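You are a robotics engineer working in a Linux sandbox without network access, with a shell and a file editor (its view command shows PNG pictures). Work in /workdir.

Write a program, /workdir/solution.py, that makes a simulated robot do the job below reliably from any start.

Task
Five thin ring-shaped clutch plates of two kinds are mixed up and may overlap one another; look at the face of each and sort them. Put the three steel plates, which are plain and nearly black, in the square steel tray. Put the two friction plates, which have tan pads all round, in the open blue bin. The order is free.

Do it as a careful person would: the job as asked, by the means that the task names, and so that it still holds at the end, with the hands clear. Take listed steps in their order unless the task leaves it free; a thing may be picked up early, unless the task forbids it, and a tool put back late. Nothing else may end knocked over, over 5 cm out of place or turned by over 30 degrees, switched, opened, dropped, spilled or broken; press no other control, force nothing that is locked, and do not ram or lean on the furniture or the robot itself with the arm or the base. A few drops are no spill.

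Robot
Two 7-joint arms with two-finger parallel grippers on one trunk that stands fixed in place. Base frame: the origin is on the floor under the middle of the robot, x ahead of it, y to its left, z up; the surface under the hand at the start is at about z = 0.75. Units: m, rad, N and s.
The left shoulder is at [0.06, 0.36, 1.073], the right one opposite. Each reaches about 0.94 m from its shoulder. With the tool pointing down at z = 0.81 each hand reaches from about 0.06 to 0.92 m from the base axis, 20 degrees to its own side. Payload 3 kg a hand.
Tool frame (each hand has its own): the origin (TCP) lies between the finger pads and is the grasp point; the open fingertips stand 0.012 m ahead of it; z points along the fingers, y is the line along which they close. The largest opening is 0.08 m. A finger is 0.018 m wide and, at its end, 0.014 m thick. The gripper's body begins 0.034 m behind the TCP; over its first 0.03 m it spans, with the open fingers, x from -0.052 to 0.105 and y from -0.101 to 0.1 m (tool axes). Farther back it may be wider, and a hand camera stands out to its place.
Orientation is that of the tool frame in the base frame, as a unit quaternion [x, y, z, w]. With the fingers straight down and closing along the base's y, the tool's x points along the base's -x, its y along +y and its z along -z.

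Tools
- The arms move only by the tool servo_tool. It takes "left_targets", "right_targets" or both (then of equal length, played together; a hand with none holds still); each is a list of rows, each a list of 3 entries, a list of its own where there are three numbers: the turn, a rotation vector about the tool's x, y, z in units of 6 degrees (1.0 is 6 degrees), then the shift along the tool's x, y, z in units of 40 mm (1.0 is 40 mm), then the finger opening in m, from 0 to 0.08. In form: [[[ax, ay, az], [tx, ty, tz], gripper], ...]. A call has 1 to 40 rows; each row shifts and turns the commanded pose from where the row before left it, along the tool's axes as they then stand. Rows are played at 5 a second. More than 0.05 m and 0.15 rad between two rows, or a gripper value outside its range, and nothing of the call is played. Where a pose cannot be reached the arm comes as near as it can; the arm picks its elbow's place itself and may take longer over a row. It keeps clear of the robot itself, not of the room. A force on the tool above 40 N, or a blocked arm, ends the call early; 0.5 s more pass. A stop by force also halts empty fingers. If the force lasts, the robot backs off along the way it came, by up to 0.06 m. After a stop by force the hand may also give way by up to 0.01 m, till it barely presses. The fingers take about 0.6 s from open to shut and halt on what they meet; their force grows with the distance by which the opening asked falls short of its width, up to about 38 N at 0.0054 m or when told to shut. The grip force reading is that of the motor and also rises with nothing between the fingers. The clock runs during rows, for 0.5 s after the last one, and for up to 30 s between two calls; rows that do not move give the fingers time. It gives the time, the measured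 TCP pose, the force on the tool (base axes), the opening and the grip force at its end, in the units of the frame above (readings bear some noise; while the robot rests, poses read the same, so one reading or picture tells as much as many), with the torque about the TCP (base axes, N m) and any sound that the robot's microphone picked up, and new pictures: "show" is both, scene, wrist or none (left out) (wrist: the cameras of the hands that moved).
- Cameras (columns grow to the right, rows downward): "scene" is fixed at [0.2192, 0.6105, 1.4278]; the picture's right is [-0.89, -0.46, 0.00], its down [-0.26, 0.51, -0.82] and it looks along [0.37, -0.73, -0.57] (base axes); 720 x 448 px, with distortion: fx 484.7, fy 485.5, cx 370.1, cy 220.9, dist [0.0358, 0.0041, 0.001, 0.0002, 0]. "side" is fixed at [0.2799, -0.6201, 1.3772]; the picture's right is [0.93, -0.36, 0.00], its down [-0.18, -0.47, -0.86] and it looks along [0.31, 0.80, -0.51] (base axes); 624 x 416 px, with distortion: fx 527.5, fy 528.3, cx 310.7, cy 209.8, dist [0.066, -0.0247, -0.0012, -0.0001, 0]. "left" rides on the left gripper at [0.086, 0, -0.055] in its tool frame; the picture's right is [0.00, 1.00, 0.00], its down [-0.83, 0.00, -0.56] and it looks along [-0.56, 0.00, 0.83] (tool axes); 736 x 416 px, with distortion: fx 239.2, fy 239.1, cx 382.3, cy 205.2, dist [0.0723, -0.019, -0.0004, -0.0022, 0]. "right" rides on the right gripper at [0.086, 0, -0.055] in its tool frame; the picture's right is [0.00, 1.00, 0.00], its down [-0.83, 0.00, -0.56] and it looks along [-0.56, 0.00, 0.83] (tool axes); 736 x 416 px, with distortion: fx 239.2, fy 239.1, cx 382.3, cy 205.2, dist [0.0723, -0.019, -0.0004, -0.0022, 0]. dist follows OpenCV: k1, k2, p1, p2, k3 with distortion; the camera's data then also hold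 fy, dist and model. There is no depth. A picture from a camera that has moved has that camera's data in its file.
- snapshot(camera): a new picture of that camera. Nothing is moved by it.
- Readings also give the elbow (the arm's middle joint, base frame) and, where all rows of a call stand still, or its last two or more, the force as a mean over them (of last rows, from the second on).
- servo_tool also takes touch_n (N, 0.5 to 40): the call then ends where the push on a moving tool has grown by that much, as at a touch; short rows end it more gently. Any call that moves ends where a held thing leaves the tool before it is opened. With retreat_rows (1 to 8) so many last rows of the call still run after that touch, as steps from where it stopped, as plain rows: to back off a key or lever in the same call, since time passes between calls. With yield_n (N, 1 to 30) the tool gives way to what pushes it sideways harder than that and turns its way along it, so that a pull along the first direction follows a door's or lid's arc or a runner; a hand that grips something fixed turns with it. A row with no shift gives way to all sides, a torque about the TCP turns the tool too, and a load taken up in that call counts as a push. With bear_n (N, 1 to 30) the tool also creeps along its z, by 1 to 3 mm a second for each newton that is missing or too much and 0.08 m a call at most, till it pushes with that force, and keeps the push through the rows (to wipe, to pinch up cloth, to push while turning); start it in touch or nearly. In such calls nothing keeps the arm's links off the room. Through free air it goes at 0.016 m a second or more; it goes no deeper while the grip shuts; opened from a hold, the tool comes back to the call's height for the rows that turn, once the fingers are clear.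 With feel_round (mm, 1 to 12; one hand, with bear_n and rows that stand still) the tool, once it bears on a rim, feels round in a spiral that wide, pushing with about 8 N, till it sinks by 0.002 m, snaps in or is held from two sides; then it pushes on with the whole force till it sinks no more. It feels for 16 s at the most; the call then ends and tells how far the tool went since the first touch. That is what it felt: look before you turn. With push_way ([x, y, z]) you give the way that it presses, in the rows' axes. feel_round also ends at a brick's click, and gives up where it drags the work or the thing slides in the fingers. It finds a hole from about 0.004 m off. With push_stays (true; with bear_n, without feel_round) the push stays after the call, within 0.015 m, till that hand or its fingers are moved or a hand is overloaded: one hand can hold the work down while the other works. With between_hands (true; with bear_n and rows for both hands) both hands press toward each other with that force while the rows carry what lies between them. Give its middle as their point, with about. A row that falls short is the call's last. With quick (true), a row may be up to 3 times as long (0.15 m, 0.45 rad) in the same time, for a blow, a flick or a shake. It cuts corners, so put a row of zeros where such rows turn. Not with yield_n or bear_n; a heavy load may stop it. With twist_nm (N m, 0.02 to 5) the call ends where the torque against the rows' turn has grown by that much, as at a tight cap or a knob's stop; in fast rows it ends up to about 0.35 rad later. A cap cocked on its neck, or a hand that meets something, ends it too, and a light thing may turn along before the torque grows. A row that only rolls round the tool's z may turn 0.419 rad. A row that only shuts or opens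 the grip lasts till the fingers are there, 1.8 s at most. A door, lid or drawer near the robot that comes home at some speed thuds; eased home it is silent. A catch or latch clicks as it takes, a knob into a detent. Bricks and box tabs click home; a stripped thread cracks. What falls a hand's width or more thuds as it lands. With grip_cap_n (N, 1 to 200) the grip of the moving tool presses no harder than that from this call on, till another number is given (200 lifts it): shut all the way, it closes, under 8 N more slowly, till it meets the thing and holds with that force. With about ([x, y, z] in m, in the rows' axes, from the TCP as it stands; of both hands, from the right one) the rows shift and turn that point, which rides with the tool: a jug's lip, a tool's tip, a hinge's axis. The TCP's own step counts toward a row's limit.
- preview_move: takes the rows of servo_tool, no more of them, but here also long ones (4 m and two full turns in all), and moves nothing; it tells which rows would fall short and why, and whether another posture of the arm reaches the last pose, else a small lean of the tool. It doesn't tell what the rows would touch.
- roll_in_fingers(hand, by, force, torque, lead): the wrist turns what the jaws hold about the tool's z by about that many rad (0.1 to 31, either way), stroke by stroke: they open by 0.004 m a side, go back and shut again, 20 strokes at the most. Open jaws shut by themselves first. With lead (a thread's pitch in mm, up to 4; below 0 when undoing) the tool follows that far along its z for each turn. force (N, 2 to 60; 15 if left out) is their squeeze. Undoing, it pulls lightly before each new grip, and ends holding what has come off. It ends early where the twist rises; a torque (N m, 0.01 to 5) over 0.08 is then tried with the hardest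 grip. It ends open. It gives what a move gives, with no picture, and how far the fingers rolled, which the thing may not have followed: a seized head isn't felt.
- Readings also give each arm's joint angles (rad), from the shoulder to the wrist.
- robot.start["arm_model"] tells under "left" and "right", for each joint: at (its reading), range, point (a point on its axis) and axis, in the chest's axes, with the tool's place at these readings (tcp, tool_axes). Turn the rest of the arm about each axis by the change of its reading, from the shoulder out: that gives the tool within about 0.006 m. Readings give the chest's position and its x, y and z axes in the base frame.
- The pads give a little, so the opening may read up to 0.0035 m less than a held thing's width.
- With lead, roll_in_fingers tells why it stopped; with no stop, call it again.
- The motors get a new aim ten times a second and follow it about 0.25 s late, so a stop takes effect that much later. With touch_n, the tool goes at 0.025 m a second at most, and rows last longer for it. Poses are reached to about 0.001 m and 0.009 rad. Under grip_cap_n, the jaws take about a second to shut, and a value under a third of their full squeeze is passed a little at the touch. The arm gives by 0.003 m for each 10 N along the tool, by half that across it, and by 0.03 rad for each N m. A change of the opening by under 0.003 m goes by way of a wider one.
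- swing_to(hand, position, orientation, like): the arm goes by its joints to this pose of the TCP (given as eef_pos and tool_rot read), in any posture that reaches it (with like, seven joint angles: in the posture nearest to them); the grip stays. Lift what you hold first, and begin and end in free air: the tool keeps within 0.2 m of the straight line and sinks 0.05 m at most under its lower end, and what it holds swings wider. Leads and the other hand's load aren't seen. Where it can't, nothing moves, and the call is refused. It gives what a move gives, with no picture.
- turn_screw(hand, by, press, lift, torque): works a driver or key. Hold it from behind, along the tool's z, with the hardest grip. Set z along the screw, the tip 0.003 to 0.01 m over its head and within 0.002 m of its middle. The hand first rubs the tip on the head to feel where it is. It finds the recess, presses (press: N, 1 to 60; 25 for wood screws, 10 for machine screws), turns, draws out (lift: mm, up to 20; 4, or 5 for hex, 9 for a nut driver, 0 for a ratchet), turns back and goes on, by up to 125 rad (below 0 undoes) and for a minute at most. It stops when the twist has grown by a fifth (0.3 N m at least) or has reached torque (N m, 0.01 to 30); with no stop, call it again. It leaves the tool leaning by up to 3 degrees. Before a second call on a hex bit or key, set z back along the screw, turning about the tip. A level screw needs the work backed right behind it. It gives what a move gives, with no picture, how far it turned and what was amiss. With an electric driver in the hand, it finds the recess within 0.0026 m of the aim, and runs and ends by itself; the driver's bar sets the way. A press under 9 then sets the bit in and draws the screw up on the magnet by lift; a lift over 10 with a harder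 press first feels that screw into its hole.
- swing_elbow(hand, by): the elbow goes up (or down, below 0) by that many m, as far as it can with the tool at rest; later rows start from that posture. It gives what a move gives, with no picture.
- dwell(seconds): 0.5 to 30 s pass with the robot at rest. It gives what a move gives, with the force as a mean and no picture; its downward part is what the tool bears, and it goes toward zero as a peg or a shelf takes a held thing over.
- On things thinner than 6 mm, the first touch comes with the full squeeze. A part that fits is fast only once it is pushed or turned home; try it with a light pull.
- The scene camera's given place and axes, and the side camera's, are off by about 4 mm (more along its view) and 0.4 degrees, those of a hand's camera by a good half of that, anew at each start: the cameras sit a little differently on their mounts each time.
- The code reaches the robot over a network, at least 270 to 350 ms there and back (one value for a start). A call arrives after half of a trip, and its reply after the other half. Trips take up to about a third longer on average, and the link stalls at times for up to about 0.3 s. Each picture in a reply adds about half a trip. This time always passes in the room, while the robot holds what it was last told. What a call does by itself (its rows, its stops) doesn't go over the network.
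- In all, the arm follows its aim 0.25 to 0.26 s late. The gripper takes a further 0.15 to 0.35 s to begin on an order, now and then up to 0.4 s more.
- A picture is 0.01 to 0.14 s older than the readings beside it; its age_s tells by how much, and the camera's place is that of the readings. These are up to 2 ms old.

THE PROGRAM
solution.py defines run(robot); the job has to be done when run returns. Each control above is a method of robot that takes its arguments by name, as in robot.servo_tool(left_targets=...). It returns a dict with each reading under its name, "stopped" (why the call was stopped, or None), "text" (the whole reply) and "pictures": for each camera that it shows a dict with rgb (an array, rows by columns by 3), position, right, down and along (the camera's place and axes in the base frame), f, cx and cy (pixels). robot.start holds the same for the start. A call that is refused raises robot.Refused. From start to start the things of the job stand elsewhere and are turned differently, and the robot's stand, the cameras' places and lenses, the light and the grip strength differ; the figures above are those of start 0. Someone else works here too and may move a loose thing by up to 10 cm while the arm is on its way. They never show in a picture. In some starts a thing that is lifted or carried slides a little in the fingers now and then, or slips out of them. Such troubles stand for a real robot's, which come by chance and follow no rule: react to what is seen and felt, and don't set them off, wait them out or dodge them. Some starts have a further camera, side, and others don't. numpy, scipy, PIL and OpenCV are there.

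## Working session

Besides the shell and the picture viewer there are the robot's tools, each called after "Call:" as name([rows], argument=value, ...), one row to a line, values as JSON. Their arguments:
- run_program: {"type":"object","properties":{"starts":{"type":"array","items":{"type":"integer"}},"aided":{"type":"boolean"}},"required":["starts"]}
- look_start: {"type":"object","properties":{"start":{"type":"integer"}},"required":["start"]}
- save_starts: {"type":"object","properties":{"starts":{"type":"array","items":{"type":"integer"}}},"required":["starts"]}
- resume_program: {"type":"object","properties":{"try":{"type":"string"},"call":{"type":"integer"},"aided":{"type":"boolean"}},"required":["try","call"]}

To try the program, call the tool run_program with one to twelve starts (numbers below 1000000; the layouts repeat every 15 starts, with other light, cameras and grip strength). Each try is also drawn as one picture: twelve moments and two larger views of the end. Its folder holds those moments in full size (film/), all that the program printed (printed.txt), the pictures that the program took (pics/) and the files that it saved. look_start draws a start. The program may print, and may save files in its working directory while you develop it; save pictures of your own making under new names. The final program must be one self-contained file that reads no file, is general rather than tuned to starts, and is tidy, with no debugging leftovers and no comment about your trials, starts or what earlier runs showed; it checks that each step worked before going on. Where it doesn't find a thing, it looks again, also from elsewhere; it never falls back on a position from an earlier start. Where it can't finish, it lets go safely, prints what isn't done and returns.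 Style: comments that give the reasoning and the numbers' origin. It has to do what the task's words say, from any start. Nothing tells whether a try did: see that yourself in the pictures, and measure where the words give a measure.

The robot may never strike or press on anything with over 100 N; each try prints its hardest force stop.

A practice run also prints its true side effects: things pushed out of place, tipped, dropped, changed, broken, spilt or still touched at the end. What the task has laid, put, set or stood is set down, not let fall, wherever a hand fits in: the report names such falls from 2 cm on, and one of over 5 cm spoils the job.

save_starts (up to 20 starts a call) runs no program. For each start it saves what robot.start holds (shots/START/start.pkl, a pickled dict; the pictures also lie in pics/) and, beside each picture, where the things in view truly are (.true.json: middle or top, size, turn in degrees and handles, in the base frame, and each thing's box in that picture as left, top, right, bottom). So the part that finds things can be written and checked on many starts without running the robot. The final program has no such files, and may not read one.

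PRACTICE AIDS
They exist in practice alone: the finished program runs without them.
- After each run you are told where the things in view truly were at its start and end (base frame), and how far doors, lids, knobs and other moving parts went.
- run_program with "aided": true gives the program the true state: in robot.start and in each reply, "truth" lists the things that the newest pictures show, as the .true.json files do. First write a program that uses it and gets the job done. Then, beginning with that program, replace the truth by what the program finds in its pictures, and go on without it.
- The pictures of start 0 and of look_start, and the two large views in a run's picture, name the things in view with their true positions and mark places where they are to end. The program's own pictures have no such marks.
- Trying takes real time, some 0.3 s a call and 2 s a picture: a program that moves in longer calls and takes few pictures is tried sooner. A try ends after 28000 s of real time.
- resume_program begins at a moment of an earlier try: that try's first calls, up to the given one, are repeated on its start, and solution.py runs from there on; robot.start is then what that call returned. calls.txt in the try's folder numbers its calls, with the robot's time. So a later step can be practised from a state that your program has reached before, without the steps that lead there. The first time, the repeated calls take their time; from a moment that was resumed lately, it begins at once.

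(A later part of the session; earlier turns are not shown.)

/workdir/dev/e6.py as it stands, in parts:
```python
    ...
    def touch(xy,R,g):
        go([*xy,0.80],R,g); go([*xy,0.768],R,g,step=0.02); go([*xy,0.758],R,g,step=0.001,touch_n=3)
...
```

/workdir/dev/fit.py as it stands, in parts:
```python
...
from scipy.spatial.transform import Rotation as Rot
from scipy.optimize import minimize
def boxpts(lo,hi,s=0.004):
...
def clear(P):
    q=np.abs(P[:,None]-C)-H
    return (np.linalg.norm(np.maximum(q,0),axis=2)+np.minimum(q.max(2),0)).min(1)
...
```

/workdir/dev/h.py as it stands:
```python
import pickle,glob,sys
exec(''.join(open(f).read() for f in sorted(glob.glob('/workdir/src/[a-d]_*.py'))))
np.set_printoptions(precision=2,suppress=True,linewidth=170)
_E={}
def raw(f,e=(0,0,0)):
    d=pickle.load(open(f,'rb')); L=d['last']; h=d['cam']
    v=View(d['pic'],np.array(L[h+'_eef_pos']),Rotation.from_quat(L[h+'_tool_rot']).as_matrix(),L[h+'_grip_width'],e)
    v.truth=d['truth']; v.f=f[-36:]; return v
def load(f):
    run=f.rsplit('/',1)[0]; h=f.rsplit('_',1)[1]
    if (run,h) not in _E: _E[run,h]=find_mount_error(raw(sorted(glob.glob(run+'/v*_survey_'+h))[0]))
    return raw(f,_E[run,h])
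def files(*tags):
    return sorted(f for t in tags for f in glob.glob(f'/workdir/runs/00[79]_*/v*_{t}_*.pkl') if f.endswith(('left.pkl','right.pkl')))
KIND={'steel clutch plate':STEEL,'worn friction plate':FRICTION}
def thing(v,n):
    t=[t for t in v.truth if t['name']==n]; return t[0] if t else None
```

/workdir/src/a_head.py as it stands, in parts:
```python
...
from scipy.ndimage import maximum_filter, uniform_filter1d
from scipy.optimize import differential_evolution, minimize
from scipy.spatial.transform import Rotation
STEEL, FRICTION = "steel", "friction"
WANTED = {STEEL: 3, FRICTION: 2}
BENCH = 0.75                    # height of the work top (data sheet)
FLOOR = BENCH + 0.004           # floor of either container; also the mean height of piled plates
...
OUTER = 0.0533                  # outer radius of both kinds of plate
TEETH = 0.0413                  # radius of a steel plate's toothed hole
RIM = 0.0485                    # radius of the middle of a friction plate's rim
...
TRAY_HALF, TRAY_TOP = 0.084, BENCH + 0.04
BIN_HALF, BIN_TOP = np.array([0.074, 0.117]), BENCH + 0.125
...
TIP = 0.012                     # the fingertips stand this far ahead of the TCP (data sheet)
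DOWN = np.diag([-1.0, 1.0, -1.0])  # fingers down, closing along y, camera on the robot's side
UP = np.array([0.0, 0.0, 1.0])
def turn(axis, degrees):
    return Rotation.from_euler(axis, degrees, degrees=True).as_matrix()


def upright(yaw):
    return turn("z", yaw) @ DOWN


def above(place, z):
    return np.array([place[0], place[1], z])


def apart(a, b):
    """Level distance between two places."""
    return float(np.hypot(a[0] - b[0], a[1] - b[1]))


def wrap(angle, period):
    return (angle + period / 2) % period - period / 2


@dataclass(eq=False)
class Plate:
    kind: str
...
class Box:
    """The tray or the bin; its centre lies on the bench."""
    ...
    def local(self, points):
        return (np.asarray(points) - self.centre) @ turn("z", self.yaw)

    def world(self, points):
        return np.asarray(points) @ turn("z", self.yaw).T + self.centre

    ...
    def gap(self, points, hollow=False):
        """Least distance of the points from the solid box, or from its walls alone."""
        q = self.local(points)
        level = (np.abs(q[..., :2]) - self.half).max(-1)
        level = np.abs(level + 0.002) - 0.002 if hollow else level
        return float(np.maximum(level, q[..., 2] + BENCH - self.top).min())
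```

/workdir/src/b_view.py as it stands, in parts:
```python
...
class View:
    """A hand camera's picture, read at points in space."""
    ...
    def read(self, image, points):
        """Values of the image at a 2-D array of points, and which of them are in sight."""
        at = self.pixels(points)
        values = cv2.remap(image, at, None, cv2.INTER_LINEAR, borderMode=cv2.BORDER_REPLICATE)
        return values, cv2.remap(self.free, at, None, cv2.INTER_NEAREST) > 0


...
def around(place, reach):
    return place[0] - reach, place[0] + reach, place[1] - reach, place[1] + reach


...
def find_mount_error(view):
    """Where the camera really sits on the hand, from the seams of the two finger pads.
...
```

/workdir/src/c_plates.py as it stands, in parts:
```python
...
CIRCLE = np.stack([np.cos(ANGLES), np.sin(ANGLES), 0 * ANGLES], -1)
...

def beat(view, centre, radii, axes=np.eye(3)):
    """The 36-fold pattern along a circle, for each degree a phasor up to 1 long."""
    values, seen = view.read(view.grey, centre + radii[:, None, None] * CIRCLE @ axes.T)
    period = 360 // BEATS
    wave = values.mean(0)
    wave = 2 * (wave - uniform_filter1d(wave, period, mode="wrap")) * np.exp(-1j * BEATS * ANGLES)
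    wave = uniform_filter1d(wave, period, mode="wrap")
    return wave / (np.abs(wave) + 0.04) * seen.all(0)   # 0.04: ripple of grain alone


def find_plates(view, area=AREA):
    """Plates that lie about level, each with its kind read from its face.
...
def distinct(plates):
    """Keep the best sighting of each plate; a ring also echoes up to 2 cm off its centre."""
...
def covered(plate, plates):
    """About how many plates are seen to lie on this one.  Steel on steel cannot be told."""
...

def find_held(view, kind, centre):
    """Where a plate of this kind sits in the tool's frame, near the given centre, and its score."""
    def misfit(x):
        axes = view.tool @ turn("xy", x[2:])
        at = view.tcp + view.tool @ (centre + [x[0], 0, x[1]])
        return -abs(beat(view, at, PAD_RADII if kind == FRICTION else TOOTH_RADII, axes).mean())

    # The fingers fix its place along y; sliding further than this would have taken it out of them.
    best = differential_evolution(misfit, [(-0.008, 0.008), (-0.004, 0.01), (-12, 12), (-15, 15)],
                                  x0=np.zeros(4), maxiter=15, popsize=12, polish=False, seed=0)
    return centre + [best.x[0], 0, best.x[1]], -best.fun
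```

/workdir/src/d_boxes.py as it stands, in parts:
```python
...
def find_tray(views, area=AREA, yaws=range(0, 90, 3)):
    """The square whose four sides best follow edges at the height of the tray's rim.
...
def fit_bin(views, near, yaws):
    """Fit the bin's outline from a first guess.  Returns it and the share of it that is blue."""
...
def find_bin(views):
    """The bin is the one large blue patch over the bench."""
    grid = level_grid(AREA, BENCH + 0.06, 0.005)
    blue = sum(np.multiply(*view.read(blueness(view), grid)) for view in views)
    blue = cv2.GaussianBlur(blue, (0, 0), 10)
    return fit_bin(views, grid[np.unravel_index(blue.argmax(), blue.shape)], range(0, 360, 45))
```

```bash
cd /workdir && python3 - <<'E'
s=open('src/c_plates.py').read()
s=s[:s.index("def find_held")].rstrip()+"\n\n"
s=s.replace("def beat(view, centre, radii, axes=np.eye(3)):","def beat(view, centre, radii):").replace(" * CIRCLE @ axes.T)"," * CIRCLE)")
open('src/c_plates.py','w').write(s)
s=open('src/a_head.py').read()
s=s.replace("import differential_evolution, minimize","import minimize")
open('src/a_head.py','w').write(s)
E
cat > src/e_plan.py <<'E'

# ---------------------------------------------------------------- room for the hand

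OPEN = 0.08
# Fingers' opening on the way down: 9 mm short of the teeth, or 8 mm off either side of the rim.
READY = {STEEL: 0.036, FRICTION: 0.026}
# The fingers meet the teeth at an opening of 0.0525.  Spread fast or far, they flip the plate off.
SPREAD = (0.041, 0.046, 0.0505, 0.055)
CARRY = TRAY_TOP + TIP + 0.007    # just over the tray's rim, and under 5 cm above the bench
CLEAR = BIN_TOP + TIP + 0.033     # fingertips, and a drooping plate, pass over the bin


def slab(xs, ys, z):
    x, y = np.meshgrid(*(np.linspace(a, b, 2 + int((b - a) / 0.006)) for a, b in (xs, ys)))
    return np.stack([x, y, np.full_like(x, z)], -1).reshape(-1, 3)


def hand_points(opening):
    """Undersides of the hand's parts in the tool's frame."""
    tips, knuckles = opening / 2 + 0.014, opening / 2 + 0.026
    return np.vstack([slab((-0.009, 0.009), (-tips, tips), TIP),
                      slab((-0.01, 0.01), (-knuckles, knuckles), -0.008),
                      slab((-0.021, 0.021), (-0.101, 0.101), -0.034),   # body
                      slab((-0.052, 0.112), (-0.016, 0.016), -0.042),   # camera and the box opposite
                      slab((-0.044, 0.044), (-0.044, 0.044), -0.108)])  # wrist


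def bin_side(bin_):
    """On which side along the tool's y a pinched plate must lie to point into the bin."""
    return 1 if abs(wrap(bin_.yaw, 360)) <= 90 else -1


def in_hand(kind, bin_):
    """The centre of a held plate in the tool's frame."""
    return np.array([0, bin_side(bin_) * RIM if kind == FRICTION else 0, TIP - 0.003])


def grasp_pose(plate, yaw, bin_, z):
    tool = upright(yaw)
    return above(plate.centre - tool @ in_hand(plate.kind, bin_), z), tool


def grasp_yaws(plate, plates, tray, bin_, failed):
    """Turns of the hand with room for it, first those whose fingers miss the other plates."""
    inner, outer = (READY[STEEL] / 2, TEETH) if plate.kind == STEEL else (0.005, READY[FRICTION] / 2 + 0.014)
    swept = np.vstack([slab((-0.009, 0.009), ys, 0) for ys in ((inner, outer), (-outer, -inner))])
    hand = hand_points(SPREAD[-1] if plate.kind == STEEL else READY[FRICTION])
    merit = {}
    for yaw in range(-135, 136, 15):
        tcp, tool = grasp_pose(plate, yaw, bin_, BENCH + TIP)
        room = min(bin_.gap(tcp + hand @ tool.T), tray.gap(tcp + hand @ tool.T, hollow=True))
        # With teeth and lugs, a rim reaches 9 mm to either side of its middle.
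        free = [np.abs(np.linalg.norm((tcp + swept @ tool.T - other.centre)[:, :2], axis=1) - RIM).min() - 0.009
                for other in plates if other is not plate]
        if room > 0.004:   # the error in a container's place
            merit[yaw] = min(room, 0.012) + min([0.005, *free]) - 4e-5 * abs(yaw) - 0.001 * failed.count(yaw)
    return sorted(merit, key=merit.get, reverse=True)


def tray_spot(tray, count):
    """Plates go 22 mm apart, so that each can still be seen; that leaves 1 cm to the walls."""
    return above(tray.world(turn("z", 90 * count) @ [0.011, 0.011, 0]), CARRY)


def route_to_tray(start, start_yaw, spot, tray, bin_):
    """Poses at carrying height that lead round the bin on the robot's side of it."""
    hand = hand_points(SPREAD[-1])
    bulk = np.vstack([hand, OUTER * CIRCLE[::10] + TIP * UP])

    def room(leg):
        (a, yaw_a), (b, yaw_b) = leg
        return min(bin_.gap(a + s * (b - a) + bulk @ upright(yaw_a + s * (yaw_b - yaw_a)).T)
                   for s in np.linspace(0, 1, 2 + int(apart(a, b) / 0.03 + abs(yaw_b - yaw_a) / 15)))

    def end_merit(yaw):   # over the tray itself there is sure to be room
        there = spot + hand @ upright(yaw).T
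        overhang = (np.abs(tray.local(there)[:, :2]) - tray.half).max()
        return min(bin_.gap(there), 0.03) - 0.2 * max(overhang, 0) - 3e-5 * abs(yaw)

    end = spot, max(range(-90, 91, 15), key=end_merit)
    best = (0.0, None)
    for back in np.arange(0, 0.11, 0.02):
        for aside in (0, 0.04, -0.04):
            x = min(start[0], spot[0]) - back
            route = [(start, start_yaw), (np.array([x, start[1], CARRY]), 0),
                     (np.array([x, spot[1] + aside, CARRY]), 0), end]
            # Going back leads towards the bench's edge, so it has to earn its room.
            merit = min(0.025, *map(room, zip(route, route[1:]))) - 0.03 * back - 0.01 * abs(aside)
            best = max(best, (merit, route[1:]), key=lambda pair: pair[0])
    if best[1] is None:
        raise Trouble("no room to pass the bin")
    return [(tcp, upright(yaw)) for tcp, yaw in best[1]]


def over_bin(bin_):
    """From here the camera sees the whole bin, past a pinched plate."""
    return above(bin_.world([-0.005 * bin_side(bin_), -0.06, 0]), CLEAR), upright(wrap(bin_.yaw, 180))


def lean_pose(bin_, z):
    """The hand's pose with the pinched plate's centre at this height in the bin.

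    The numbers are those that bring a model of the hand deepest through the bin's open
    end: turned by 14 degrees for the camera to pass a side wall, and leaning by 43.
    """
    side = bin_side(bin_)
    tool = upright(wrap(bin_.yaw, 180) + 14 * side) @ turn("x", 43 * side)
    return above(bin_.world([-0.0045 * side, -0.025, 0]), z) - tool @ in_hand(FRICTION, bin_), tool

E
cat > src/f_arm.py <<'E'

# ---------------------------------------------------------------- moving

class Arm:
    """One arm and its camera.  Moves start from the measured pose, as one may fall short."""

    def __init__(self, robot, name, readings):
        self.robot, self.name, self.readings = robot, name, readings
        self.side = 1 if name == "left" else -1
        self.grip = OPEN
        self.mount_error = None
        self.load = None     # the kind of plate that the fingers were set on
        self.trail = []      # the poses by which that plate has come

    @property
    def tcp(self):
        return np.array(self.readings[f"{self.name}_eef_pos"])

    @property
    def tool(self):
        return Rotation.from_quat(self.readings[f"{self.name}_tool_rot"]).as_matrix()

    @property
    def width(self):
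        return self.readings[f"{self.name}_grip_width"]

    def holds(self):
        """Teeth keep the spread fingers 2.5 mm short; a rim is 10 mm wide, 15 at a lug."""
        return 0.05 < self.width < SPREAD[-1] - 0.001 if self.load == STEEL else 0.006 < self.width < 0.018

    def look(self):
        picture = self.robot.snapshot(camera=self.name)["pictures"][self.name]
        if self.mount_error is None:
            self.mount_error = find_mount_error(View(picture, self.tcp, self.tool, self.width))
        return View(picture, self.tcp, self.tool, self.width, self.mount_error)

    def spin_to(self, tool):
        return Rotation.from_matrix(self.tool.T @ tool).as_rotvec(degrees=True)

    def rows(self, poses):
        """Steps from pose to pose in the tool's axes, in units of 6 degrees and 40 mm."""
        return [[(Rotation.from_matrix(tool.T @ next_tool).as_rotvec(degrees=True) / 6).tolist(),
                 (tool.T @ (next_tcp - tcp) / 0.04).tolist(), self.grip]
                for (tcp, tool), (next_tcp, next_tool) in zip([(self.tcp, self.tool), *poses], poses)]

    def reaches(self, poses):
        reply = self.robot.preview_move(**{f"{self.name}_targets": self.rows(poses)})
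        return not reply.get(f"{self.name} hand would fall short")

    def play(self, rows, **options):
        """Returns why the robot stopped early, or None."""
        for first in range(0, len(rows), 40):
            try:
                self.readings.update(self.robot.servo_tool(
                    **{f"{self.name}_targets": rows[first:first + 40]}, show="none", **options))
            except self.robot.Refused as why:
                return str(why)
            if self.readings["stopped"]:
                return self.readings["stopped"]
        return None

    def set_grip(self, *openings):
        self.grip = openings[-1]
        self.play([[[0, 0, 0], [0, 0, 0], opening] for opening in openings])

    def glide(self, tcp, tool, step=0.04, **options):
        """One straight move.  It eases in and out, unless it feels for a touch."""
        shift, spin = tcp - self.tcp, self.spin_to(tool)
        shares = np.ones(int(max(np.linalg.norm(shift) / step, np.linalg.norm(spin) / 7)) + 1)
        if len(shares) > 2 and not options:
            shares = np.r_[1 / 3, 2 / 3, shares[2:], 2 / 3, 1 / 3]
        poses = [(self.tcp + s * shift, self.tool @ Rotation.from_rotvec(s * spin, degrees=True).as_matrix())
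                 for s in np.cumsum(shares) / shares.sum()]
        return self.play(self.rows(poses), **options)

    def go(self, tcp, tool, step=0.04, within=0.004, **options):
        """Move to a pose, and check that the hand got there with all that it carried."""
        for _ in range(3):
            stopped = self.glide(tcp, tool, step, **options)
            if stopped:
                raise Trouble(stopped)
            if self.load and not self.holds():
                raise Trouble(f"the {self.load} plate is not in the fingers")
            miss = np.linalg.norm(tcp - self.tcp)
            if miss < within and np.linalg.norm(self.spin_to(tool)) < 1:
                break
        if miss > within + 0.002 or np.linalg.norm(self.spin_to(tool)) > 2:
            raise Trouble(f"the {self.name} hand fell short of its goal")
        if self.load:
            self.trail.append((tcp, tool))

    def feel_down(self, lowest, highest, force=3):
        """Sink by a millimetre a row until a touch, which has to come below the highest TCP height."""
        goal, tool = above(self.tcp, lowest), self.tool
        for _ in range(2):   # so light a touch is close to the noise, so an early one is tried again
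            self.glide(goal, tool, 0.001, touch_n=force)
            if self.tcp[2] < highest:
                return
        raise Trouble(f"the {self.name} hand met something on its way down")

    def let_go(self):
        if self.load:
            self.set_grip(0.04 if self.load == STEEL else 0.02)   # 6 mm off the plate on each side
        self.load, self.trail = None, []

    def rise(self, z=CLEAR):
        self.glide(above(self.tcp, max(z, self.tcp[2])), self.tool, 0.025)

    def back_out(self):
        """Take a held plate back the way it came, set it down, and lift the hand clear."""
        for pose in reversed(self.trail):
            if self.width < 0.006 or self.glide(*pose, 0.025):
                break
        if self.load and self.width > 0.006:
            self.glide(above(self.tcp, BENCH + TIP - 0.004), self.tool, 0.001, touch_n=3)
        self.let_go()
        self.rise(CLEAR + 0.06)   # a leaning hand hangs this much lower

E
cat > src/g_job.py <<'E'

# ---------------------------------------------------------------- the job

# TCP (x, y to the arm's own side, z) and pitch for a survey: first the whole bench from
# high up, then from two other places for what glare or the fingers may have hidden.
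STATIONS = ((0.55, 0.2, 1.12, 8), (0.64, 0.3, 1.08, 15), (0.47, 0.18, 1.04, 8))
TRIES = 4   # at one plate in one place


class Job:
    def __init__(self, robot):
        readings = dict(robot.start)
        self.arms = [Arm(robot, name, readings) for name in ("left", "right")]
        self.tray = self.bin = None
        self.loose = []                          # plates last seen outside their container
        self.done = {STEEL: 0, FRICTION: 0}      # plates known to be in it
        self.attempts = []                       # (place, yaw of the hand) of each failed round

    def home(self, kind):
        return self.tray if kind == STEEL else self.bin

    def failed(self, plate):
        return [yaw for place, yaw in self.attempts if apart(place, plate.centre) < 0.02]

    def survey(self):
        """Find both containers and all plates that are still to be sorted."""
        self.tray = self.bin = None
        plates = []
        for x, y, z, pitch in STATIONS:
            # An arm that has reached across has to leave before the other one comes.
            for arm in sorted(self.arms, key=lambda a: a.side * a.tcp[1]):
                arm.grip = OPEN
                arm.go(np.array([x, arm.side * y, z]), DOWN @ turn("y", pitch), within=0.01)
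            views = [arm.look() for arm in self.arms]
            plates = distinct(plates + [plate for view in views for plate in find_plates(view)])
            if not self.tray:
                tray, score = find_tray(views)
                self.tray = tray if score > 0.5 else None   # clutter scores below 0.4
            if not self.bin:
                bin_, share = find_bin(views)
                self.bin = bin_ if share > 0.75 else None
            if self.tray and self.bin:
                self.loose = [plate for plate in plates if not self.home(plate.kind).holds(plate.centre)]
                if all(self.done[kind] + sum(p.kind == kind for p in self.loose) >= WANTED[kind] for kind in WANTED):
                    return
        if not (self.tray and self.bin):
            raise Trouble(f"the {'bin' if self.tray else 'tray'} was not found")

    def next_plate(self):
        """The uppermost plate, unless it has failed too often; lifting a lower one would throw it off."""
        cover = {plate: covered(plate, self.loose) for plate in self.loose}
        free = [plate for plate in self.loose
                if cover[plate] < min(cover.values()) + 0.4 and len(self.failed(plate)) < TRIES]
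        return min(free, key=cover.get, default=None)

    def choose_grasp(self, plate):
        """The arm on the container's side if it reaches, with the other one out of its way."""
        home = self.home(plate.kind)
        end = lean_pose(home, 0.79) if plate.kind == FRICTION else (above(home.centre, CARRY), DOWN)
        yaws = grasp_yaws(plate, self.loose, self.tray, self.bin, self.failed(plate))
        arms = sorted(self.arms, key=lambda a: -a.side * (home.centre[1] + plate.centre[1] / 2))
        for arm, other in (arms, arms[::-1]):
            other.go(np.array([0.5, other.side * 0.42, 1.12]), DOWN, within=0.01)
            for yaw in yaws[:5]:
                if arm.reaches([grasp_pose(plate, yaw, self.bin, z) for z in (CLEAR, BENCH + TIP)] + [end]):
                    return arm, yaw
        raise Trouble(f"neither hand can get at a {plate.kind} plate")

    @staticmethod
    def find_again(plate, view, within):
        """The same plate in a closer view; someone may have moved it meanwhile."""
        for seen in find_plates(view, around(plate.centre, 0.09)):
            if seen.kind == plate.kind and apart(seen.centre, plate.centre) < within:
                return seen
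        raise Trouble(f"the {plate.kind} plate is not where it was")

    def pick(self, arm, plate, yaw):
        # From here the camera looks straight down on the plate, whose height then does not matter.
        arm.go(np.array([min(plate.centre[0] + 0.03, 0.68), plate.centre[1], 0.96]),
               DOWN @ turn("y", 20), within=0.01)
        view = arm.look()
        plate = self.find_again(plate, view, 0.012)
        bin_, share = fit_bin([view], self.bin.centre, [self.bin.yaw])
        if share > 0.75 and apart(bin_.centre, self.bin.centre) > 0.015:
            raise Trouble("the bin is not where it was")

        arm.grip = READY[plate.kind]
        arm.go(*grasp_pose(plate, yaw, self.bin, CLEAR))
        arm.go(*grasp_pose(plate, yaw, self.bin, 0.83))   # the lowest view of the whole plate
        plate.centre = (plate.centre + self.find_again(plate, arm.look(), 0.006).centre) / 2
        arm.go(*grasp_pose(plate, yaw, self.bin, BENCH + TIP + 0.014), 0.005, within=0.0012, touch_n=6)
        # The plates are only 2 to 3 mm thick, so the fingertips go down to what they lie on.
        arm.feel_down(BENCH + TIP - 0.005, BENCH + TIP + 0.01)
        arm.load = plate.kind
        arm.set_grip(*(SPREAD if plate.kind == STEEL else [0.0]))
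        arm.go(above(arm.tcp, arm.tcp[2] + 0.02), upright(yaw), 0.007)

    def lay_in_tray(self, arm, yaw):
        start = above(arm.tcp, CARRY)
        route = route_to_tray(start, yaw, tray_spot(self.tray, self.done[STEEL]), self.tray, self.bin)
        for pose in [(start, upright(yaw))] + route:
            arm.go(*pose, 0.025, within=0.003)
        # The rim is seen badly from so low; in doubt the hand rises and looks for it anew.
        if find_tray([arm.look()], around(self.tray.centre, 0.01), self.tray.yaw + np.array([-3, 0, 3]))[1] < 0.42:
            arm.go(above(arm.tcp, CLEAR), arm.tool, 0.025)
            tray, score = find_tray([arm.look()], around(self.tray.centre, 0.12))
            if score < 0.5 or apart(tray.centre, self.tray.centre) > 0.008:
                raise Trouble("the tray is not where it was")
            arm.go(*route[-1], 0.025, within=0.003)
        arm.feel_down(FLOOR + TIP - 0.006, FLOOR + TIP + 0.011)   # on the floor, or on other plates
        arm.let_go()
        arm.rise()

    def lay_in_bin(self, arm):
        arm.go(above(arm.tcp, CLEAR), arm.tool, 0.025)
        for _ in range(3):
            arm.go(*over_bin(self.bin), 0.025)
            bin_, share = fit_bin([arm.look()], self.bin.centre, [self.bin.yaw])
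            if share < 0.68:   # the held plate and the fingers hide up to a quarter of the blue
                break
            steady, self.bin = apart(bin_.centre, self.bin.centre) < 0.008, bin_
            if steady:
                break
        if share < 0.68 or not steady:
            raise Trouble("the bin is not where it was")
        # Leaning, the plate meets the floor with its centre 36 mm above it, 1 cm more if it droops.
        resting = FLOOR + 0.036
        arm.go(*lean_pose(self.bin, 0.9), 0.025, within=0.002)
        arm.go(*lean_pose(self.bin, resting + 0.022), 0.005, within=0.002, touch_n=6)
        z = lean_pose(self.bin, resting)[0][2]
        arm.feel_down(z - 0.009, z + 0.016, force=2)
        # The hand gives way after a touch; this brings the plate's edge back onto the floor.
        arm.glide(arm.tcp - 0.0015 * UP, arm.tool, 0.001)
        arm.let_go()
        arm.rise(CLEAR + 0.07)
        arm.go(*over_bin(self.bin), within=0.01)

    def count_inside(self, arm, kind):
        """Plates of this kind that a hand over their container sees in it."""
        home = self.home(kind)
        plates = find_plates(arm.look(), around(home.centre, 0.14))
        return sum(plate.kind == kind and home.holds(plate.centre) for plate in plates)

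    def sort(self, plate):
        arm, yaw = None, None
        try:
            arm, yaw = self.choose_grasp(plate)
            self.pick(arm, plate, yaw)
            if plate.kind == STEEL:
                self.lay_in_tray(arm, yaw)
            else:
                self.lay_in_bin(arm)
            inside = self.count_inside(arm, plate.kind)
            if not inside:
                raise Trouble(f"the {plate.kind} plate is not to be seen where it was laid")
            # Plates that lie on each other look like one, so the felt set-down counts too.
            self.done[plate.kind] = max(self.done[plate.kind] + 1, inside)
        except Trouble as why:
            print(f"Starting over: {why}")
            self.attempts.append((plate.centre, yaw))
            if arm:
                arm.back_out()

    def recount(self, kind):
        """Look into a container from close by: a plate that slipped may have landed in it."""
        home = self.home(kind)
        arm, other = sorted(self.arms, key=lambda a: -a.side * home.centre[1])
        other.go(np.array([0.5, other.side * 0.42, 1.12]), DOWN, within=0.01)
        arm.go(*(over_bin(home) if kind == FRICTION else (above(home.centre, CLEAR), DOWN)), within=0.01)
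        self.done[kind] = max(self.done[kind], self.count_inside(arm, kind))
        arm.go(np.array([0.5, arm.side * 0.42, 1.12]), DOWN, within=0.01)


def run(robot):
    job = Job(robot)
    try:
        for _ in range(TRIES * sum(WANTED.values())):
            job.survey()
            plate = job.next_plate()
            if plate is None:
                break
            job.sort(plate)
        for kind in WANTED:
            if job.done[kind] < WANTED[kind]:
                job.recount(kind)
    except Trouble as why:
        print(f"Stopping: {why}")
    for kind, name in ((STEEL, "tray"), (FRICTION, "bin")):
        left = max(WANTED[kind] - job.done[kind], sum(plate.kind == kind for plate in job.loose))
        print(f"Not done: {left} {kind} plate(s) not seen in the {name}." if left > 0
              else f"The {kind} plates are in the {name}.")
E
python3 - <<'E'
s=open('/workdir/src/a_head.py').read()
if 'class Trouble' not in s:
    s=s.replace("@dataclass(eq=False)\nclass Plate:",'class Trouble(Exception):\n    """A step did not work; the round is given up and the bench is surveyed anew."""\n\n\n@dataclass(eq=False)\nclass Plate:')
open('/workdir/src/a_head.py','w').write(s)
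E
cat > dev/wrap.py <<'E'


# ---- dev only
import pickle, time as _t
_L = []
def _log(*a):
    _L.append(' '.join(map(str, a))); open('log.txt', 'w').write('\n'.join(_L) + '\n')
_play, _look, _n = Arm.play, Arm.look, [0]
import sys as _s
def _where():
    f = _s._getframe(2); names = []
    while f and f.f_code.co_name != 'run':
        if f.f_code.co_name not in ('glide', 'go', '<listcomp>'): names.append(f.f_code.co_name)
        f = f.f_back
    return names[0] if names else ''
def play(self, rows, **o):
    r = _play(self, rows, **o); R = self.readings; h = self.name
    _log(R['clock'], _where(), h[0], len(rows), self.tcp, 'w', self.width, 'f', R[h + '_finger_force'], 'F', R[h + '_contact_force'], (r or '')[:90])
    return r
def look(self):
    robot = self.robot
    class P:
        def snapshot(s, **k):
            s.r = robot.snapshot(**k); return s.r
    self.robot = p = P()
    try: v = _look(self)
    finally: self.robot = robot
    tag = _where().replace('_', '')
    pickle.dump({'pic': p.r['pictures'][self.name], 'cam': self.name, 'last': {k: x for k, x in self.readings.items() if k not in ('pictures', 'truth')}, 'truth': p.r.get('truth')}, open(f'v{_n[0]:02d}_{tag}_{self.name}.pkl', 'wb'))
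    _log('LOOK', _n[0], tag); _n[0] += 1
    return v
Arm.play, Arm.look = play, look
def _spy(name, show):
    f = globals()[name]
    def g(*a, **k):
        r = f(*a, **k); _log('  ', name, show(r)); return r
    globals()[name] = g
_box = lambda r: (r[0].centre[:2].round(4), round(float(r[0].yaw), 1), round(float(r[1]), 2)) if r[0] else None
_spy('find_tray', _box); _spy('fit_bin', _box)
_spy('find_plates', lambda r: ' '.join(f'{p.kind[0]}({p.centre[0]:.3f},{p.centre[1]:.3f}){p.score:.2f}' for p in sorted(r, key=lambda p: p.centre[1])))
_spy('covered', lambda r: round(r, 2)); _spy('grasp_yaws', lambda r: r[:5])
_spy('route_to_tray', lambda r: [(t[:2].round(3).tolist(), round(float(np.degrees(np.arctan2(-R[0, 1], R[1, 1]))))) for t, R in r])
E
cat > dev/build.sh <<'E'
#!/bin/bash
cd /workdir; cat src/[a-g]_*.py > solution.py
[ "$1" = dev ] && cat dev/wrap.py >> solution.py
python3 -c "import ast;ast.parse(open('/workdir/solution.py').read())" && wc -l solution.py
E
chmod +x dev/build.sh; dev/build.sh dev; sed -i 's/\[a-d\]_/[a-g]_/' dev/h.py
cat > dev/t14.py <<'E'
exec(open('/workdir/dev/h.py').read())
import json,time
for s in range(15):
    T={};P={}
    for f in glob.glob(f'/workdir/shots/{s}/pics/*.true.json'):
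        d=json.load(open(f)); d=d if isinstance(d,list) else d.get('things',d)
        for t in d:
            T.setdefault(t['name'],t)
            if t['name'] in KIND: P[tuple(t['centre'])]=KIND[t['name']]
    tr=T['steel soaking tray']; b=T['parts bin']
    tray=Box(above(tr['centre'],BENCH),tr['yaw']%90,np.full(2,TRAY_HALF),TRAY_TOP); B=Box(above(b['centre'],BENCH),0,BIN_HALF,BIN_TOP)
    ps=sorted([Plate(k,above(c,FLOOR),1,None) for c,k in P.items()],key=lambda p:p.centre[1]); out=[]; n=0; t0=time.time()
    while ps:
        y=grasp_yaws(ps[0],ps,tray,B,[]); out.append(y[0])
        if ps[0].kind==STEEL:
            r=route_to_tray(above(ps[0].centre,CARRY),y[0],tray_spot(tray,n),tray,B); n+=1
            out.append((round(1000*(r[0][0][0]-ps[0].centre[0])),round(1000*(r[1][0][1]-r[2][0][1])),round(np.degrees(np.arctan2(-r[2][1][0,1],r[2][1][1,1])))))
        ps=ps[1:]
    print(s,round(tray.yaw),out,round(time.time()-t0,1))
E
python3 dev/t14.py
```

```text
867 solution.py
0 83 [0, (0, 0, 45), 0, 0, (0, 0, -60), 0, 0, (0, 0, -45)] 0.2
1 0 [0, (0, 0, 45), 0, 0, (0, 0, -45), 0, 0, (0, 0, -45)] 0.2
2 83 [0, (0, 0, 45), 0, 0, (0, 0, -60), 0, 0, (0, 0, 30)] 0.2
3 50 [0, (0, 0, 0), 0, 0, (0, 0, 0), 0, 15, (0, 0, 0)] 0.2
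4 19 [0, (0, 0, -15), 0, 0, (0, 0, -30), 0, 0, (0, 0, -30)] 0.2
5 14 [0, (0, 0, -30), 0, 0, (0, 0, -30), 0, 30, (0, 0, -30)] 0.2
6 6 [0, (0, 0, 45), 0, 0, (0, 0, 60), 0, 0, (0, 0, -45)] 0.2
7 78 [0, (0, 0, 30), 0, 0, (0, 0, -60), 0, 0, (0, 0, 30)] 0.2
8 69 [0, (0, 0, 30), 0, 0, (0, 0, 30), 0, 0, (0, 0, 15)] 0.2
9 6 [0, (0, 0, 45), 0, 0, (0, 0, 60), 0, 0, (0, 0, -45)] 0.2
10 42 [0, (0, 0, 0), 0, 0, (0, 0, 0), 0, 0, (0, 0, 0)] 0.2
11 11 [0, (0, 0, -30), 0, 0, (0, 0, 60), 0, 0, (0, 0, -30)] 0.2
12 84 [0, (0, 0, 45), 0, 0, (0, 0, -60), 0, 0, (0, 0, -45)] 0.2
13 12 [0, (0, 0, -30), 0, 0, (0, 0, 60), 0, 0, (0, 0, -30)] 0.2
14 0 [0, (0, 0, 45), 0, 0, (0, 0, -45), 0, 0, (0, 0, -45)] 0.2
```

Call:
run_program(starts=[15,22])

```text
start 15: the program ran to its end; ended at 275 s after 131 calls; force stops 0; side effects: none; picture: runs/014_start15/film.png
truly, at the start (base frame, m): steel clutch plate middle [0.499, -0.06, 0.754], turned -90.0 degrees; steel soaking tray middle [0.662, 0.175, 0.77], turned -7.0 degrees; worn friction plate middle [0.499, -0.01, 0.754], turned -90.0 degrees; parts bin middle [0.665, -0.081, 0.812], turned 0.0 degrees; steel clutch plate middle [0.499, 0.04, 0.754], turned -90.0 degrees; worn friction plate middle [0.499, 0.09, 0.753], turned -90.0 degrees; steel clutch plate middle [0.499, 0.14, 0.751], turned -90.0 degrees; blue plastic scraper middle [0.624, -0.344, 0.761], turned 85.0 degrees; wire brush middle [0.515, -0.37, 0.77], turned 88.0 degrees
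truly, at the end (base frame, m): steel clutch plate middle [0.652, 0.191, 0.755], turned -45.0 degrees; steel soaking tray middle [0.662, 0.175, 0.77], turned -7.0 degrees; worn friction plate middle [0.662, -0.108, 0.755], turned -79.0 degrees; parts bin middle [0.665, -0.081, 0.812], turned 0.0 degrees; steel clutch plate middle [0.649, 0.167, 0.757], turned -150.0 degrees; worn friction plate middle [0.667, -0.122, 0.758], turned -76.0 degrees; steel clutch plate middle [0.67, 0.163, 0.759], turned -135.0 degrees; wire brush middle [0.515, -0.37, 0.77], turned 88.0 degrees; blue plastic scraper middle [0.624, -0.344, 0.761], turned 85.0 degrees
The steel plates are in the tray.
The friction plates are in the bin.

start 22: the program ran to its end; ended at 290 s after 136 calls; force stops 0; side effects: none; picture: runs/014_start22/film.png
truly, at the start (base frame, m): steel clutch plate middle [0.549, -0.16, 0.754], turned -90.0 degrees; steel soaking tray middle [0.768, 0.093, 0.77], turned -102.0 degrees; worn friction plate middle [0.549, -0.11, 0.754], turned -90.0 degrees; parts bin middle [0.715, -0.181, 0.812], turned 0.0 degrees; steel clutch plate middle [0.549, -0.06, 0.754], turned -90.0 degrees; worn friction plate middle [0.549, -0.01, 0.753], turned -90.0 degrees; steel clutch plate middle [0.549, 0.04, 0.751], turned -90.0 degrees; wire brush middle [0.565, -0.47, 0.77], turned 88.0 degrees; low round stool middle [0.866, 0.353, 0.833], turned -90.0 degrees; blue plastic scraper middle [0.674, -0.444, 0.761], turned 85.0 degrees; small nut middle [0.904, 0.193, 0.752], turned -80.0 degrees
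truly, at the end (base frame, m): steel clutch plate middle [0.764, 0.104, 0.755], turned -59.0 degrees; steel soaking tray middle [0.769, 0.092, 0.77], turned -102.0 degrees; worn friction plate middle [0.712, -0.197, 0.755], turned -83.0 degrees; parts bin middle [0.715, -0.181, 0.812], turned 0.0 degrees; steel clutch plate middle [0.76, 0.085, 0.757], turned -150.0 degrees; worn friction plate middle [0.716, -0.209, 0.758], turned -82.0 degrees; steel clutch plate middle [0.781, 0.077, 0.759], turned -60.0 degrees; wire brush middle [0.565, -0.47, 0.77], turned 88.0 degrees
The steel plates are in the tray.
The friction plates are in the bin.
```

View /workdir/runs/014_start22/film.png

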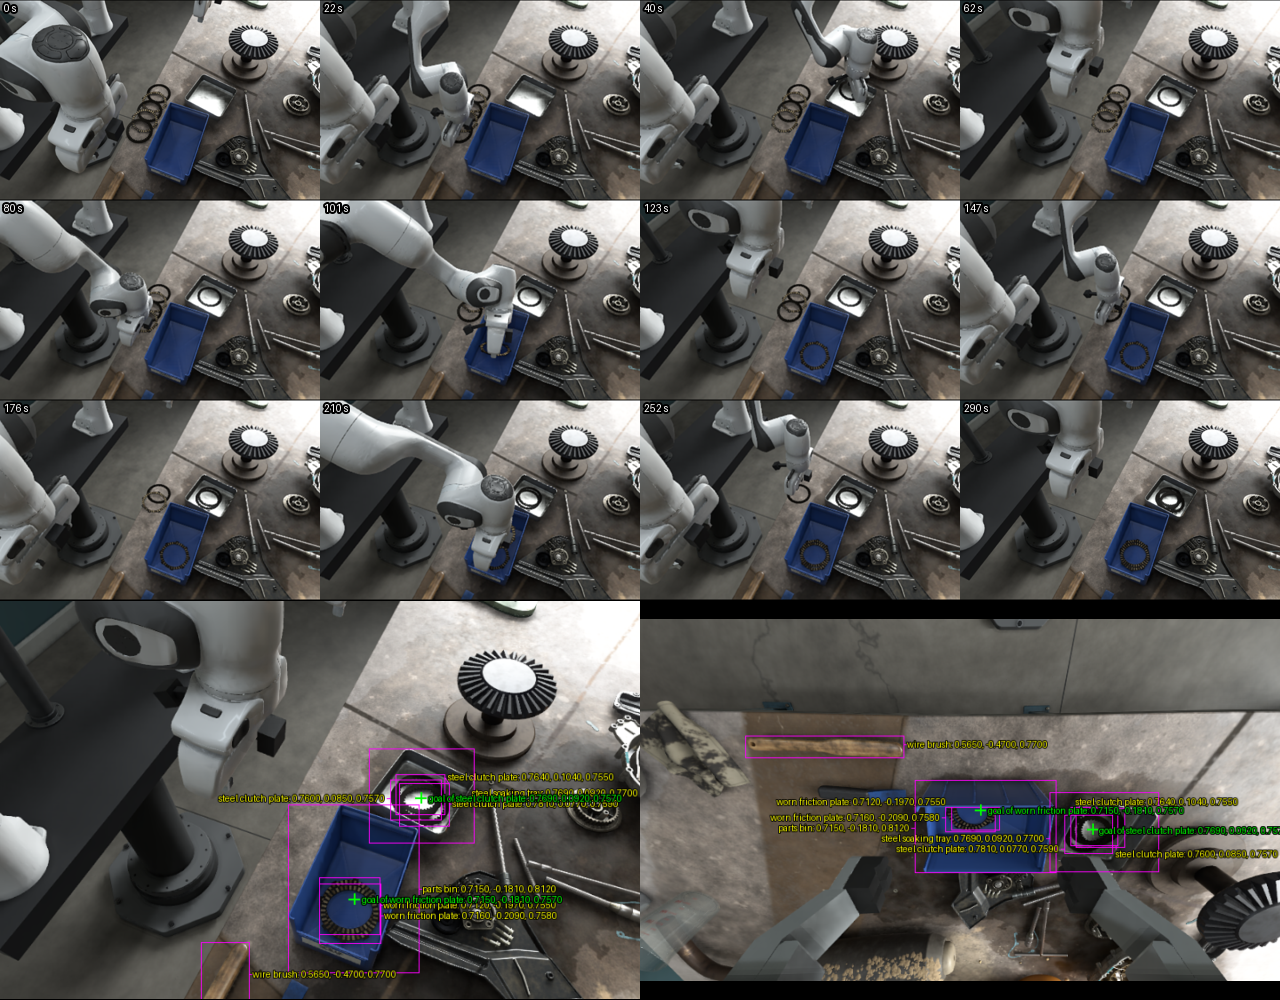

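```bash
cd /workdir; cut -c1-190 runs/014_start22/log.txt | head -110; grep -E "find_tray|fit_bin|find_plates" runs/014_start22/log.txt | tail -24 | cut -c1-160
```

```text
1.7 survey l 5 [0.55   0.1994 1.1198] w 0.0799 f 0.1 F [0.4, -0.4, 0.1] 
4.0 survey r 7 [ 0.5505 -0.1991  1.1203] w 0.0802 f 0.0 F [-0.7, 0.3, 0.7] 
LOOK 0 survey
LOOK 1 survey
   find_plates s(0.554,-0.164)0.84 f(0.553,-0.114)0.68 s(0.554,-0.063)0.64 f(0.553,-0.013)0.75 s(0.552,0.039)0.72
   find_plates s(0.552,-0.160)0.79 f(0.552,-0.110)0.81 s(0.552,-0.059)0.67 f(0.552,-0.009)0.78 s(0.552,0.039)0.82
   find_tray (array([0.7731, 0.0919]), 78.0, 0.54)
   fit_bin (array([ 0.7204, -0.1815]), 359.9, 0.98)
   covered 0.0
   covered 0.8
   covered 1.01
   covered 1.0
   covered 1.0
   grasp_yaws [0, 15, -15, 30, -30]
11.0 choose_grasp r 8 [ 0.499  -0.4199  1.1182] w 0.0802 f 0.0 F [0.1, 0.0, 0.7] 
14.5 pick l 12 [ 0.5823 -0.1628  0.9597] w 0.0799 f 0.1 F [1.1, 0.0, -0.3] 
LOOK 2 pick
   find_plates s(0.550,-0.162)0.73 f(0.550,-0.111)0.85
   fit_bin (array([ 0.7185, -0.1813]), 360.8, 0.98)
16.9 pick l 5 [ 0.5511 -0.1618  0.9218] w 0.0358 f 0.0 F [-0.6, 0.5, -0.5] 
18.8 pick l 5 [ 0.5496 -0.1611  0.8285] w 0.0358 f 0.2 F [-0.4, -0.1, 0.1] 
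LOOK 3 pick
   find_plates s(0.551,-0.160)0.81 f(0.550,-0.110)0.76
22.2 pick l 11 [ 0.5525 -0.1616  0.7755] w 0.0358 f 0.1 F [0.1, 0.2, -0.6] 
23.3 pick l 1 [ 0.5505 -0.1614  0.7761] w 0.0358 f 0.1 F [-0.4, 1.0, -0.6] 
27.3 feel_down l 20 [ 0.5508 -0.1619  0.7624] w 0.0358 f 0.0 F [-0.2, 0.6, 0.2] stopped in row 16 (left hand): the force on the tool changed by as much as was asked; the 
29.3 set_grip l 4 [ 0.5504 -0.1611  0.7624] w 0.0518 f 0.0 F [1.3, 0.4, 0.8] 
31.1 pick l 5 [ 0.5507 -0.1621  0.7821] w 0.0518 f 0.0 F [-0.4, 0.3, -0.8] 
   route_to_tray [([0.551, -0.162], 0), ([0.551, 0.105], 0), ([0.765, 0.105], 30)]
32.4 lay_in_tray l 2 [ 0.5504 -0.1617  0.8083] w 0.0518 f 0.1 F [0.7, 0.6, -0.3] 
33.4 lay_in_tray l 1 [ 0.5508 -0.1626  0.81  ] w 0.0518 f 0.1 F [-0.1, 0.4, -0.4] 
36.8 lay_in_tray l 13 [0.5491 0.1063 0.8072] w 0.0518 f 0.1 F [-0.9, -0.8, -1.2] 
40.0 lay_in_tray l 11 [0.7649 0.1053 0.81  ] w 0.0518 f 0.1 F [-0.6, -1.1, -0.4] 
LOOK 4 layintray
   find_tray (array([0.7747, 0.0946]), 78.0, 0.56)
51.3 feel_down l 51 [0.7643 0.105  0.7662] w 0.0518 f 0.0 F [0.0, -0.5, -0.1] stopped in row 6 (left hand): the force on the tool changed by as much as was asked; the c
53.6 set_grip l 1 [0.7639 0.1051 0.7662] w 0.0404 f 0.1 F [0.0, -0.4, 0.5] 
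56.2 rise l 9 [0.7642 0.1044 0.9199] w 0.0404 f 0.0 F [-0.1, -0.4, 0.6] 
LOOK 5 countinside
   find_plates s(0.765,0.104)1.05
59.6 survey l 10 [0.5484 0.199  1.1202] w 0.0802 f 0.0 F [0.5, -0.3, -0.1] 
62.0 survey r 8 [ 0.5487 -0.199   1.1209] w 0.0802 f 0.1 F [0.4, -0.4, 0.6] 
LOOK 6 survey
LOOK 7 survey
   find_plates f(0.553,-0.114)0.73 s(0.553,-0.063)0.74 f(0.553,-0.013)0.73 s(0.551,0.039)0.71 s(0.767,0.103)0.92
   find_plates f(0.552,-0.110)0.84 s(0.552,-0.060)0.77 f(0.552,-0.010)0.79 s(0.552,0.039)0.83 s(0.768,0.107)0.87
   find_tray (array([0.7731, 0.0919]), 78.0, 0.58)
   fit_bin (array([ 0.72  , -0.1823]), 360.0, 0.98)
   covered 0.08
   covered 0.46
   covered 1.0
   covered 1.0
   grasp_yaws [0, -15, 15, -30, -45]
68.9 choose_grasp l 8 [0.5025 0.4216 1.1175] w 0.0802 f 0.1 F [0.8, -0.8, 0.0] 
71.6 pick r 7 [ 0.5841 -0.1096  0.9599] w 0.0802 f 0.1 F [-0.7, 0.2, -0.3] 
LOOK 8 pick
   find_plates f(0.551,-0.110)0.88 s(0.551,-0.060)0.69
   fit_bin (array([ 0.7179, -0.1813]), 359.3, 0.97)
74.1 pick r 5 [ 0.5505 -0.1595  0.92  ] w 0.0263 f 0.1 F [-0.6, 0.3, -0.4] 
75.9 pick r 5 [ 0.5516 -0.1579  0.829 ] w 0.0263 f 0.1 F [-0.3, 0.3, -0.6] 
LOOK 9 pick
   find_plates f(0.551,-0.110)0.84 s(0.550,-0.061)0.56
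79.7 pick r 11 [ 0.55   -0.1593  0.7766] w 0.0263 f 0.1 F [0.2, 0.5, -0.2] 
80.7 pick r 1 [ 0.551  -0.1591  0.7759] w 0.0263 f 0.1 F [-0.8, 0.2, -0.6] 
84.3 feel_down r 19 [ 0.5513 -0.1584  0.7628] w 0.0263 f 0.1 F [0.1, 0.4, 0.6] stopped in row 14 (right hand): the force on the tool changed by as much as was asked; the
85.7 set_grip r 1 [ 0.5513 -0.1584  0.7627] w 0.0104 f 21.7 F [0.5, 0.2, -0.6] 
87.6 pick r 5 [ 0.551  -0.1583  0.7829] w 0.0104 f 22.5 F [-0.6, 0.7, -0.5] 
90.0 lay_in_bin r 8 [ 0.5509 -0.1582  0.92  ] w 0.0104 f 21.9 F [-0.1, -0.5, -0.6] 
92.7 lay_in_bin r 10 [ 0.715  -0.2407  0.9188] w 0.0104 f 22.1 F [0.2, 0.2, -0.2] 
LOOK 10 layinbin
   fit_bin (array([ 0.7173, -0.1798]), 359.6, 0.8)
96.0 lay_in_bin r 9 [ 0.7208 -0.2337  0.9413] w 0.0104 f 21.8 F [0.5, -0.7, -0.4] 
97.0 lay_in_bin r 1 [ 0.7192 -0.2344  0.9397] w 0.0104 f 22.4 F [0.4, -0.3, 0.2] 
101.5 lay_in_bin r 18 [ 0.7192 -0.2326  0.8511] w 0.0104 f 21.4 F [0.9, 0.1, 0.0] 
108.6 feel_down r 31 [ 0.7186 -0.2298  0.8226] w 0.0103 f 22.1 F [-0.5, 0.0, 1.0] stopped in row 31 (right hand): the force on the tool changed by as much as was asked; the
109.8 lay_in_bin r 2 [ 0.7187 -0.2301  0.8223] w 0.0103 f 21.9 F [-1.3, 0.6, 2.2] 
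111.2 set_grip r 1 [ 0.719  -0.2307  0.8218] w 0.0203 f 0.1 F [-0.9, 1.3, 2.7] 
113.8 rise r 9 [ 0.7175 -0.23    0.9887] w 0.0203 f 0.0 F [-1.1, -0.9, 0.3] 
116.4 lay_in_bin r 9 [ 0.7119 -0.2394  0.92  ] w 0.0203 f 0.0 F [-0.5, -0.1, 1.1] 
LOOK 11 countinside
   find_plates f(0.717,-0.205)0.89
119.5 survey r 9 [ 0.5492 -0.2004  1.1198] w 0.0798 f 0.0 F [-0.9, -0.5, 1.3] 
122.0 survey l 8 [0.5494 0.1994 1.1193] w 0.0802 f 0.1 F [-0.5, 0.7, 0.0] 
LOOK 12 survey
LOOK 13 survey
   find_plates s(0.554,-0.063)0.84 f(0.552,-0.012)0.70 s(0.552,0.040)0.71 s(0.767,0.103)0.92
   find_plates s(0.553,-0.060)0.87 f(0.552,-0.010)0.78 s(0.552,0.039)0.83 s(0.768,0.107)0.91
   find_tray (array([0.7731, 0.0919]), 78.0, 0.58)
   fit_bin (array([ 0.7204, -0.1811]), -0.2, 0.96)
   covered 0.0
   covered 0.44
   covered 1.0
   grasp_yaws [0, -15, 15, 30, -30]
128.2 choose_grasp r 8 [ 0.5003 -0.4202  1.1199] w 0.0798 f 0.1 F [0.5, -0.1, -0.3] 
131.3 pick l 10 [ 0.5845 -0.0613  0.9623] w 0.0802 f 0.0 F [-0.2, -0.8, -0.5] 
LOOK 14 pick
   find_plates s(0.550,-0.061)0.76 f(0.550,-0.011)0.85
   fit_bin (array([ 0.7166, -0.18  ]), 0.2, 0.94)
133.9 pick l 5 [ 0.5497 -0.0604  0.9206] w 0.0359 f 0.0 F [-0.1, 0.6, 0.0] 
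135.7 pick l 5 [ 0.5493 -0.0608  0.8294] w 0.0359 f 0.0 F [0.0, -0.9, -0.6] 
LOOK 15 pick
   find_plates s(0.551,-0.060)0.80 f(0.550,-0.010)0.84
139.4 pick l 11 [ 0.5505 -0.0614  0.7746] w 0.0359 f 0.0 F [0.3, -0.4, -0.2] 
140.5 pick l 1 [ 0.5511 -0.0603  0.776 ] w 0.0359 f 0.1 F [-0.9, -0.1, -0.1] 
145.1 feel_down l 20 [ 0.5513 -0.0603  0.7624] w 0.0359 f 0.0 F [-1.0, 0.1, 0.0] stopped in row 19 (left hand): the force on the tool changed by as much as was asked; the 
146.8 set_grip l 4 [ 0.5512 -0.0604  0.7624] w 0.0522 f 0.0 F [0.9, -0.7, -0.1] 
148.7 pick l 5 [ 0.5511 -0.06    0.7828] w 0.0522 f 0.0 F [-0.1, -0.2, -0.8] 
   route_to_tray [([0.551, -0.06], 0), ([0.551, 0.083], 0), ([0.76, 0.083], -60)]
149.9 lay_in_tray l 2 [ 0.5509 -0.06    0.8083] w 0.0522 f 0.0 F [-0.4, 0.7, -1.1] 
151.0 lay_in_tray l 1 [ 0.5511 -0.0607  0.8095] w 0.0522 f 0.1 F [-0.4, 0.0, -1.1] 
   find_tray (array([0.7722, 0.0828]), 78.0, 0.65)
   find_plates s(0.764,0.103)0.79
   find_plates f(0.552,-0.013)0.77 s(0.552,0.039)0.80 s(0.766,0.093)0.72
   find_plates f(0.552,-0.010)0.82 s(0.552,0.039)0.90 s(0.768,0.108)0.61
   find_tray (array([0.7731, 0.0919]), 78.0, 0.61)
   fit_bin (array([ 0.7204, -0.1825]), 0.0, 0.96)
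   find_plates f(0.551,-0.010)0.88 s(0.551,0.038)0.75
   fit_bin (array([ 0.7163, -0.1798]), -1.1, 0.94)
   find_plates f(0.551,-0.010)0.89 s(0.549,0.036)0.64
   fit_bin (array([ 0.7171, -0.1804]), -0.3, 0.78)
   find_plates f(0.720,-0.208)0.89
   find_plates s(0.552,0.039)0.90 s(0.767,0.094)0.72
   find_plates s(0.552,0.039)1.03 s(0.768,0.108)0.58
   find_tray (array([0.7731, 0.0919]), 78.0, 0.61)
   fit_bin (array([ 0.7201, -0.1815]), -0.2, 0.95)
   find_plates s(0.550,0.038)0.94
   fit_bin (array([ 0.717 , -0.1812]), -0.7, 0.93)
   find_plates s(0.550,0.039)0.89
   find_tray (array([0.771 , 0.0955]), 75.0, 0.61)
   find_plates s(0.784,0.078)0.62 s(0.766,0.104)0.62
   find_plates s(0.788,0.074)0.60 s(0.767,0.093)0.58
   find_plates s(0.768,0.108)0.51
   find_tray (array([0.7731, 0.0919]), 78.0, 0.59)
   fit_bin (array([ 0.7198, -0.1815]), -0.0, 0.95)
```

```bash
cd /workdir && python3 - <<'E'
s=open('src/g_job.py').read()
s=s.replace("""        arm.feel_down(z - 0.009, z + 0.016, force=2)
        # The hand gives way after a touch; this brings the plate's edge back onto the floor.
        arm.glide(arm.tcp - 0.0015 * UP, arm.tool, 0.001)
""","""        # In a weak grip the plate turns instead of pushing back, and 6 mm lower the hand meets the bin.
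        arm.feel_down(z - 0.004, z + 0.016, force=2)
        if arm.tcp[2] > z - 0.003:   # the hand gives way after a touch: bring the edge back down
            arm.glide(arm.tcp - 0.0015 * UP, arm.tool, 0.001)
""")
open('src/g_job.py','w').write(s)
E
dev/build.sh dev; wc -l src/*
```

```text
868 solution.py
   97 src/a_head.py
  100 src/b_view.py
   95 src/c_plates.py
  115 src/d_boxes.py
  109 src/e_plan.py
  118 src/f_arm.py
  192 src/g_job.py
  826 total
```

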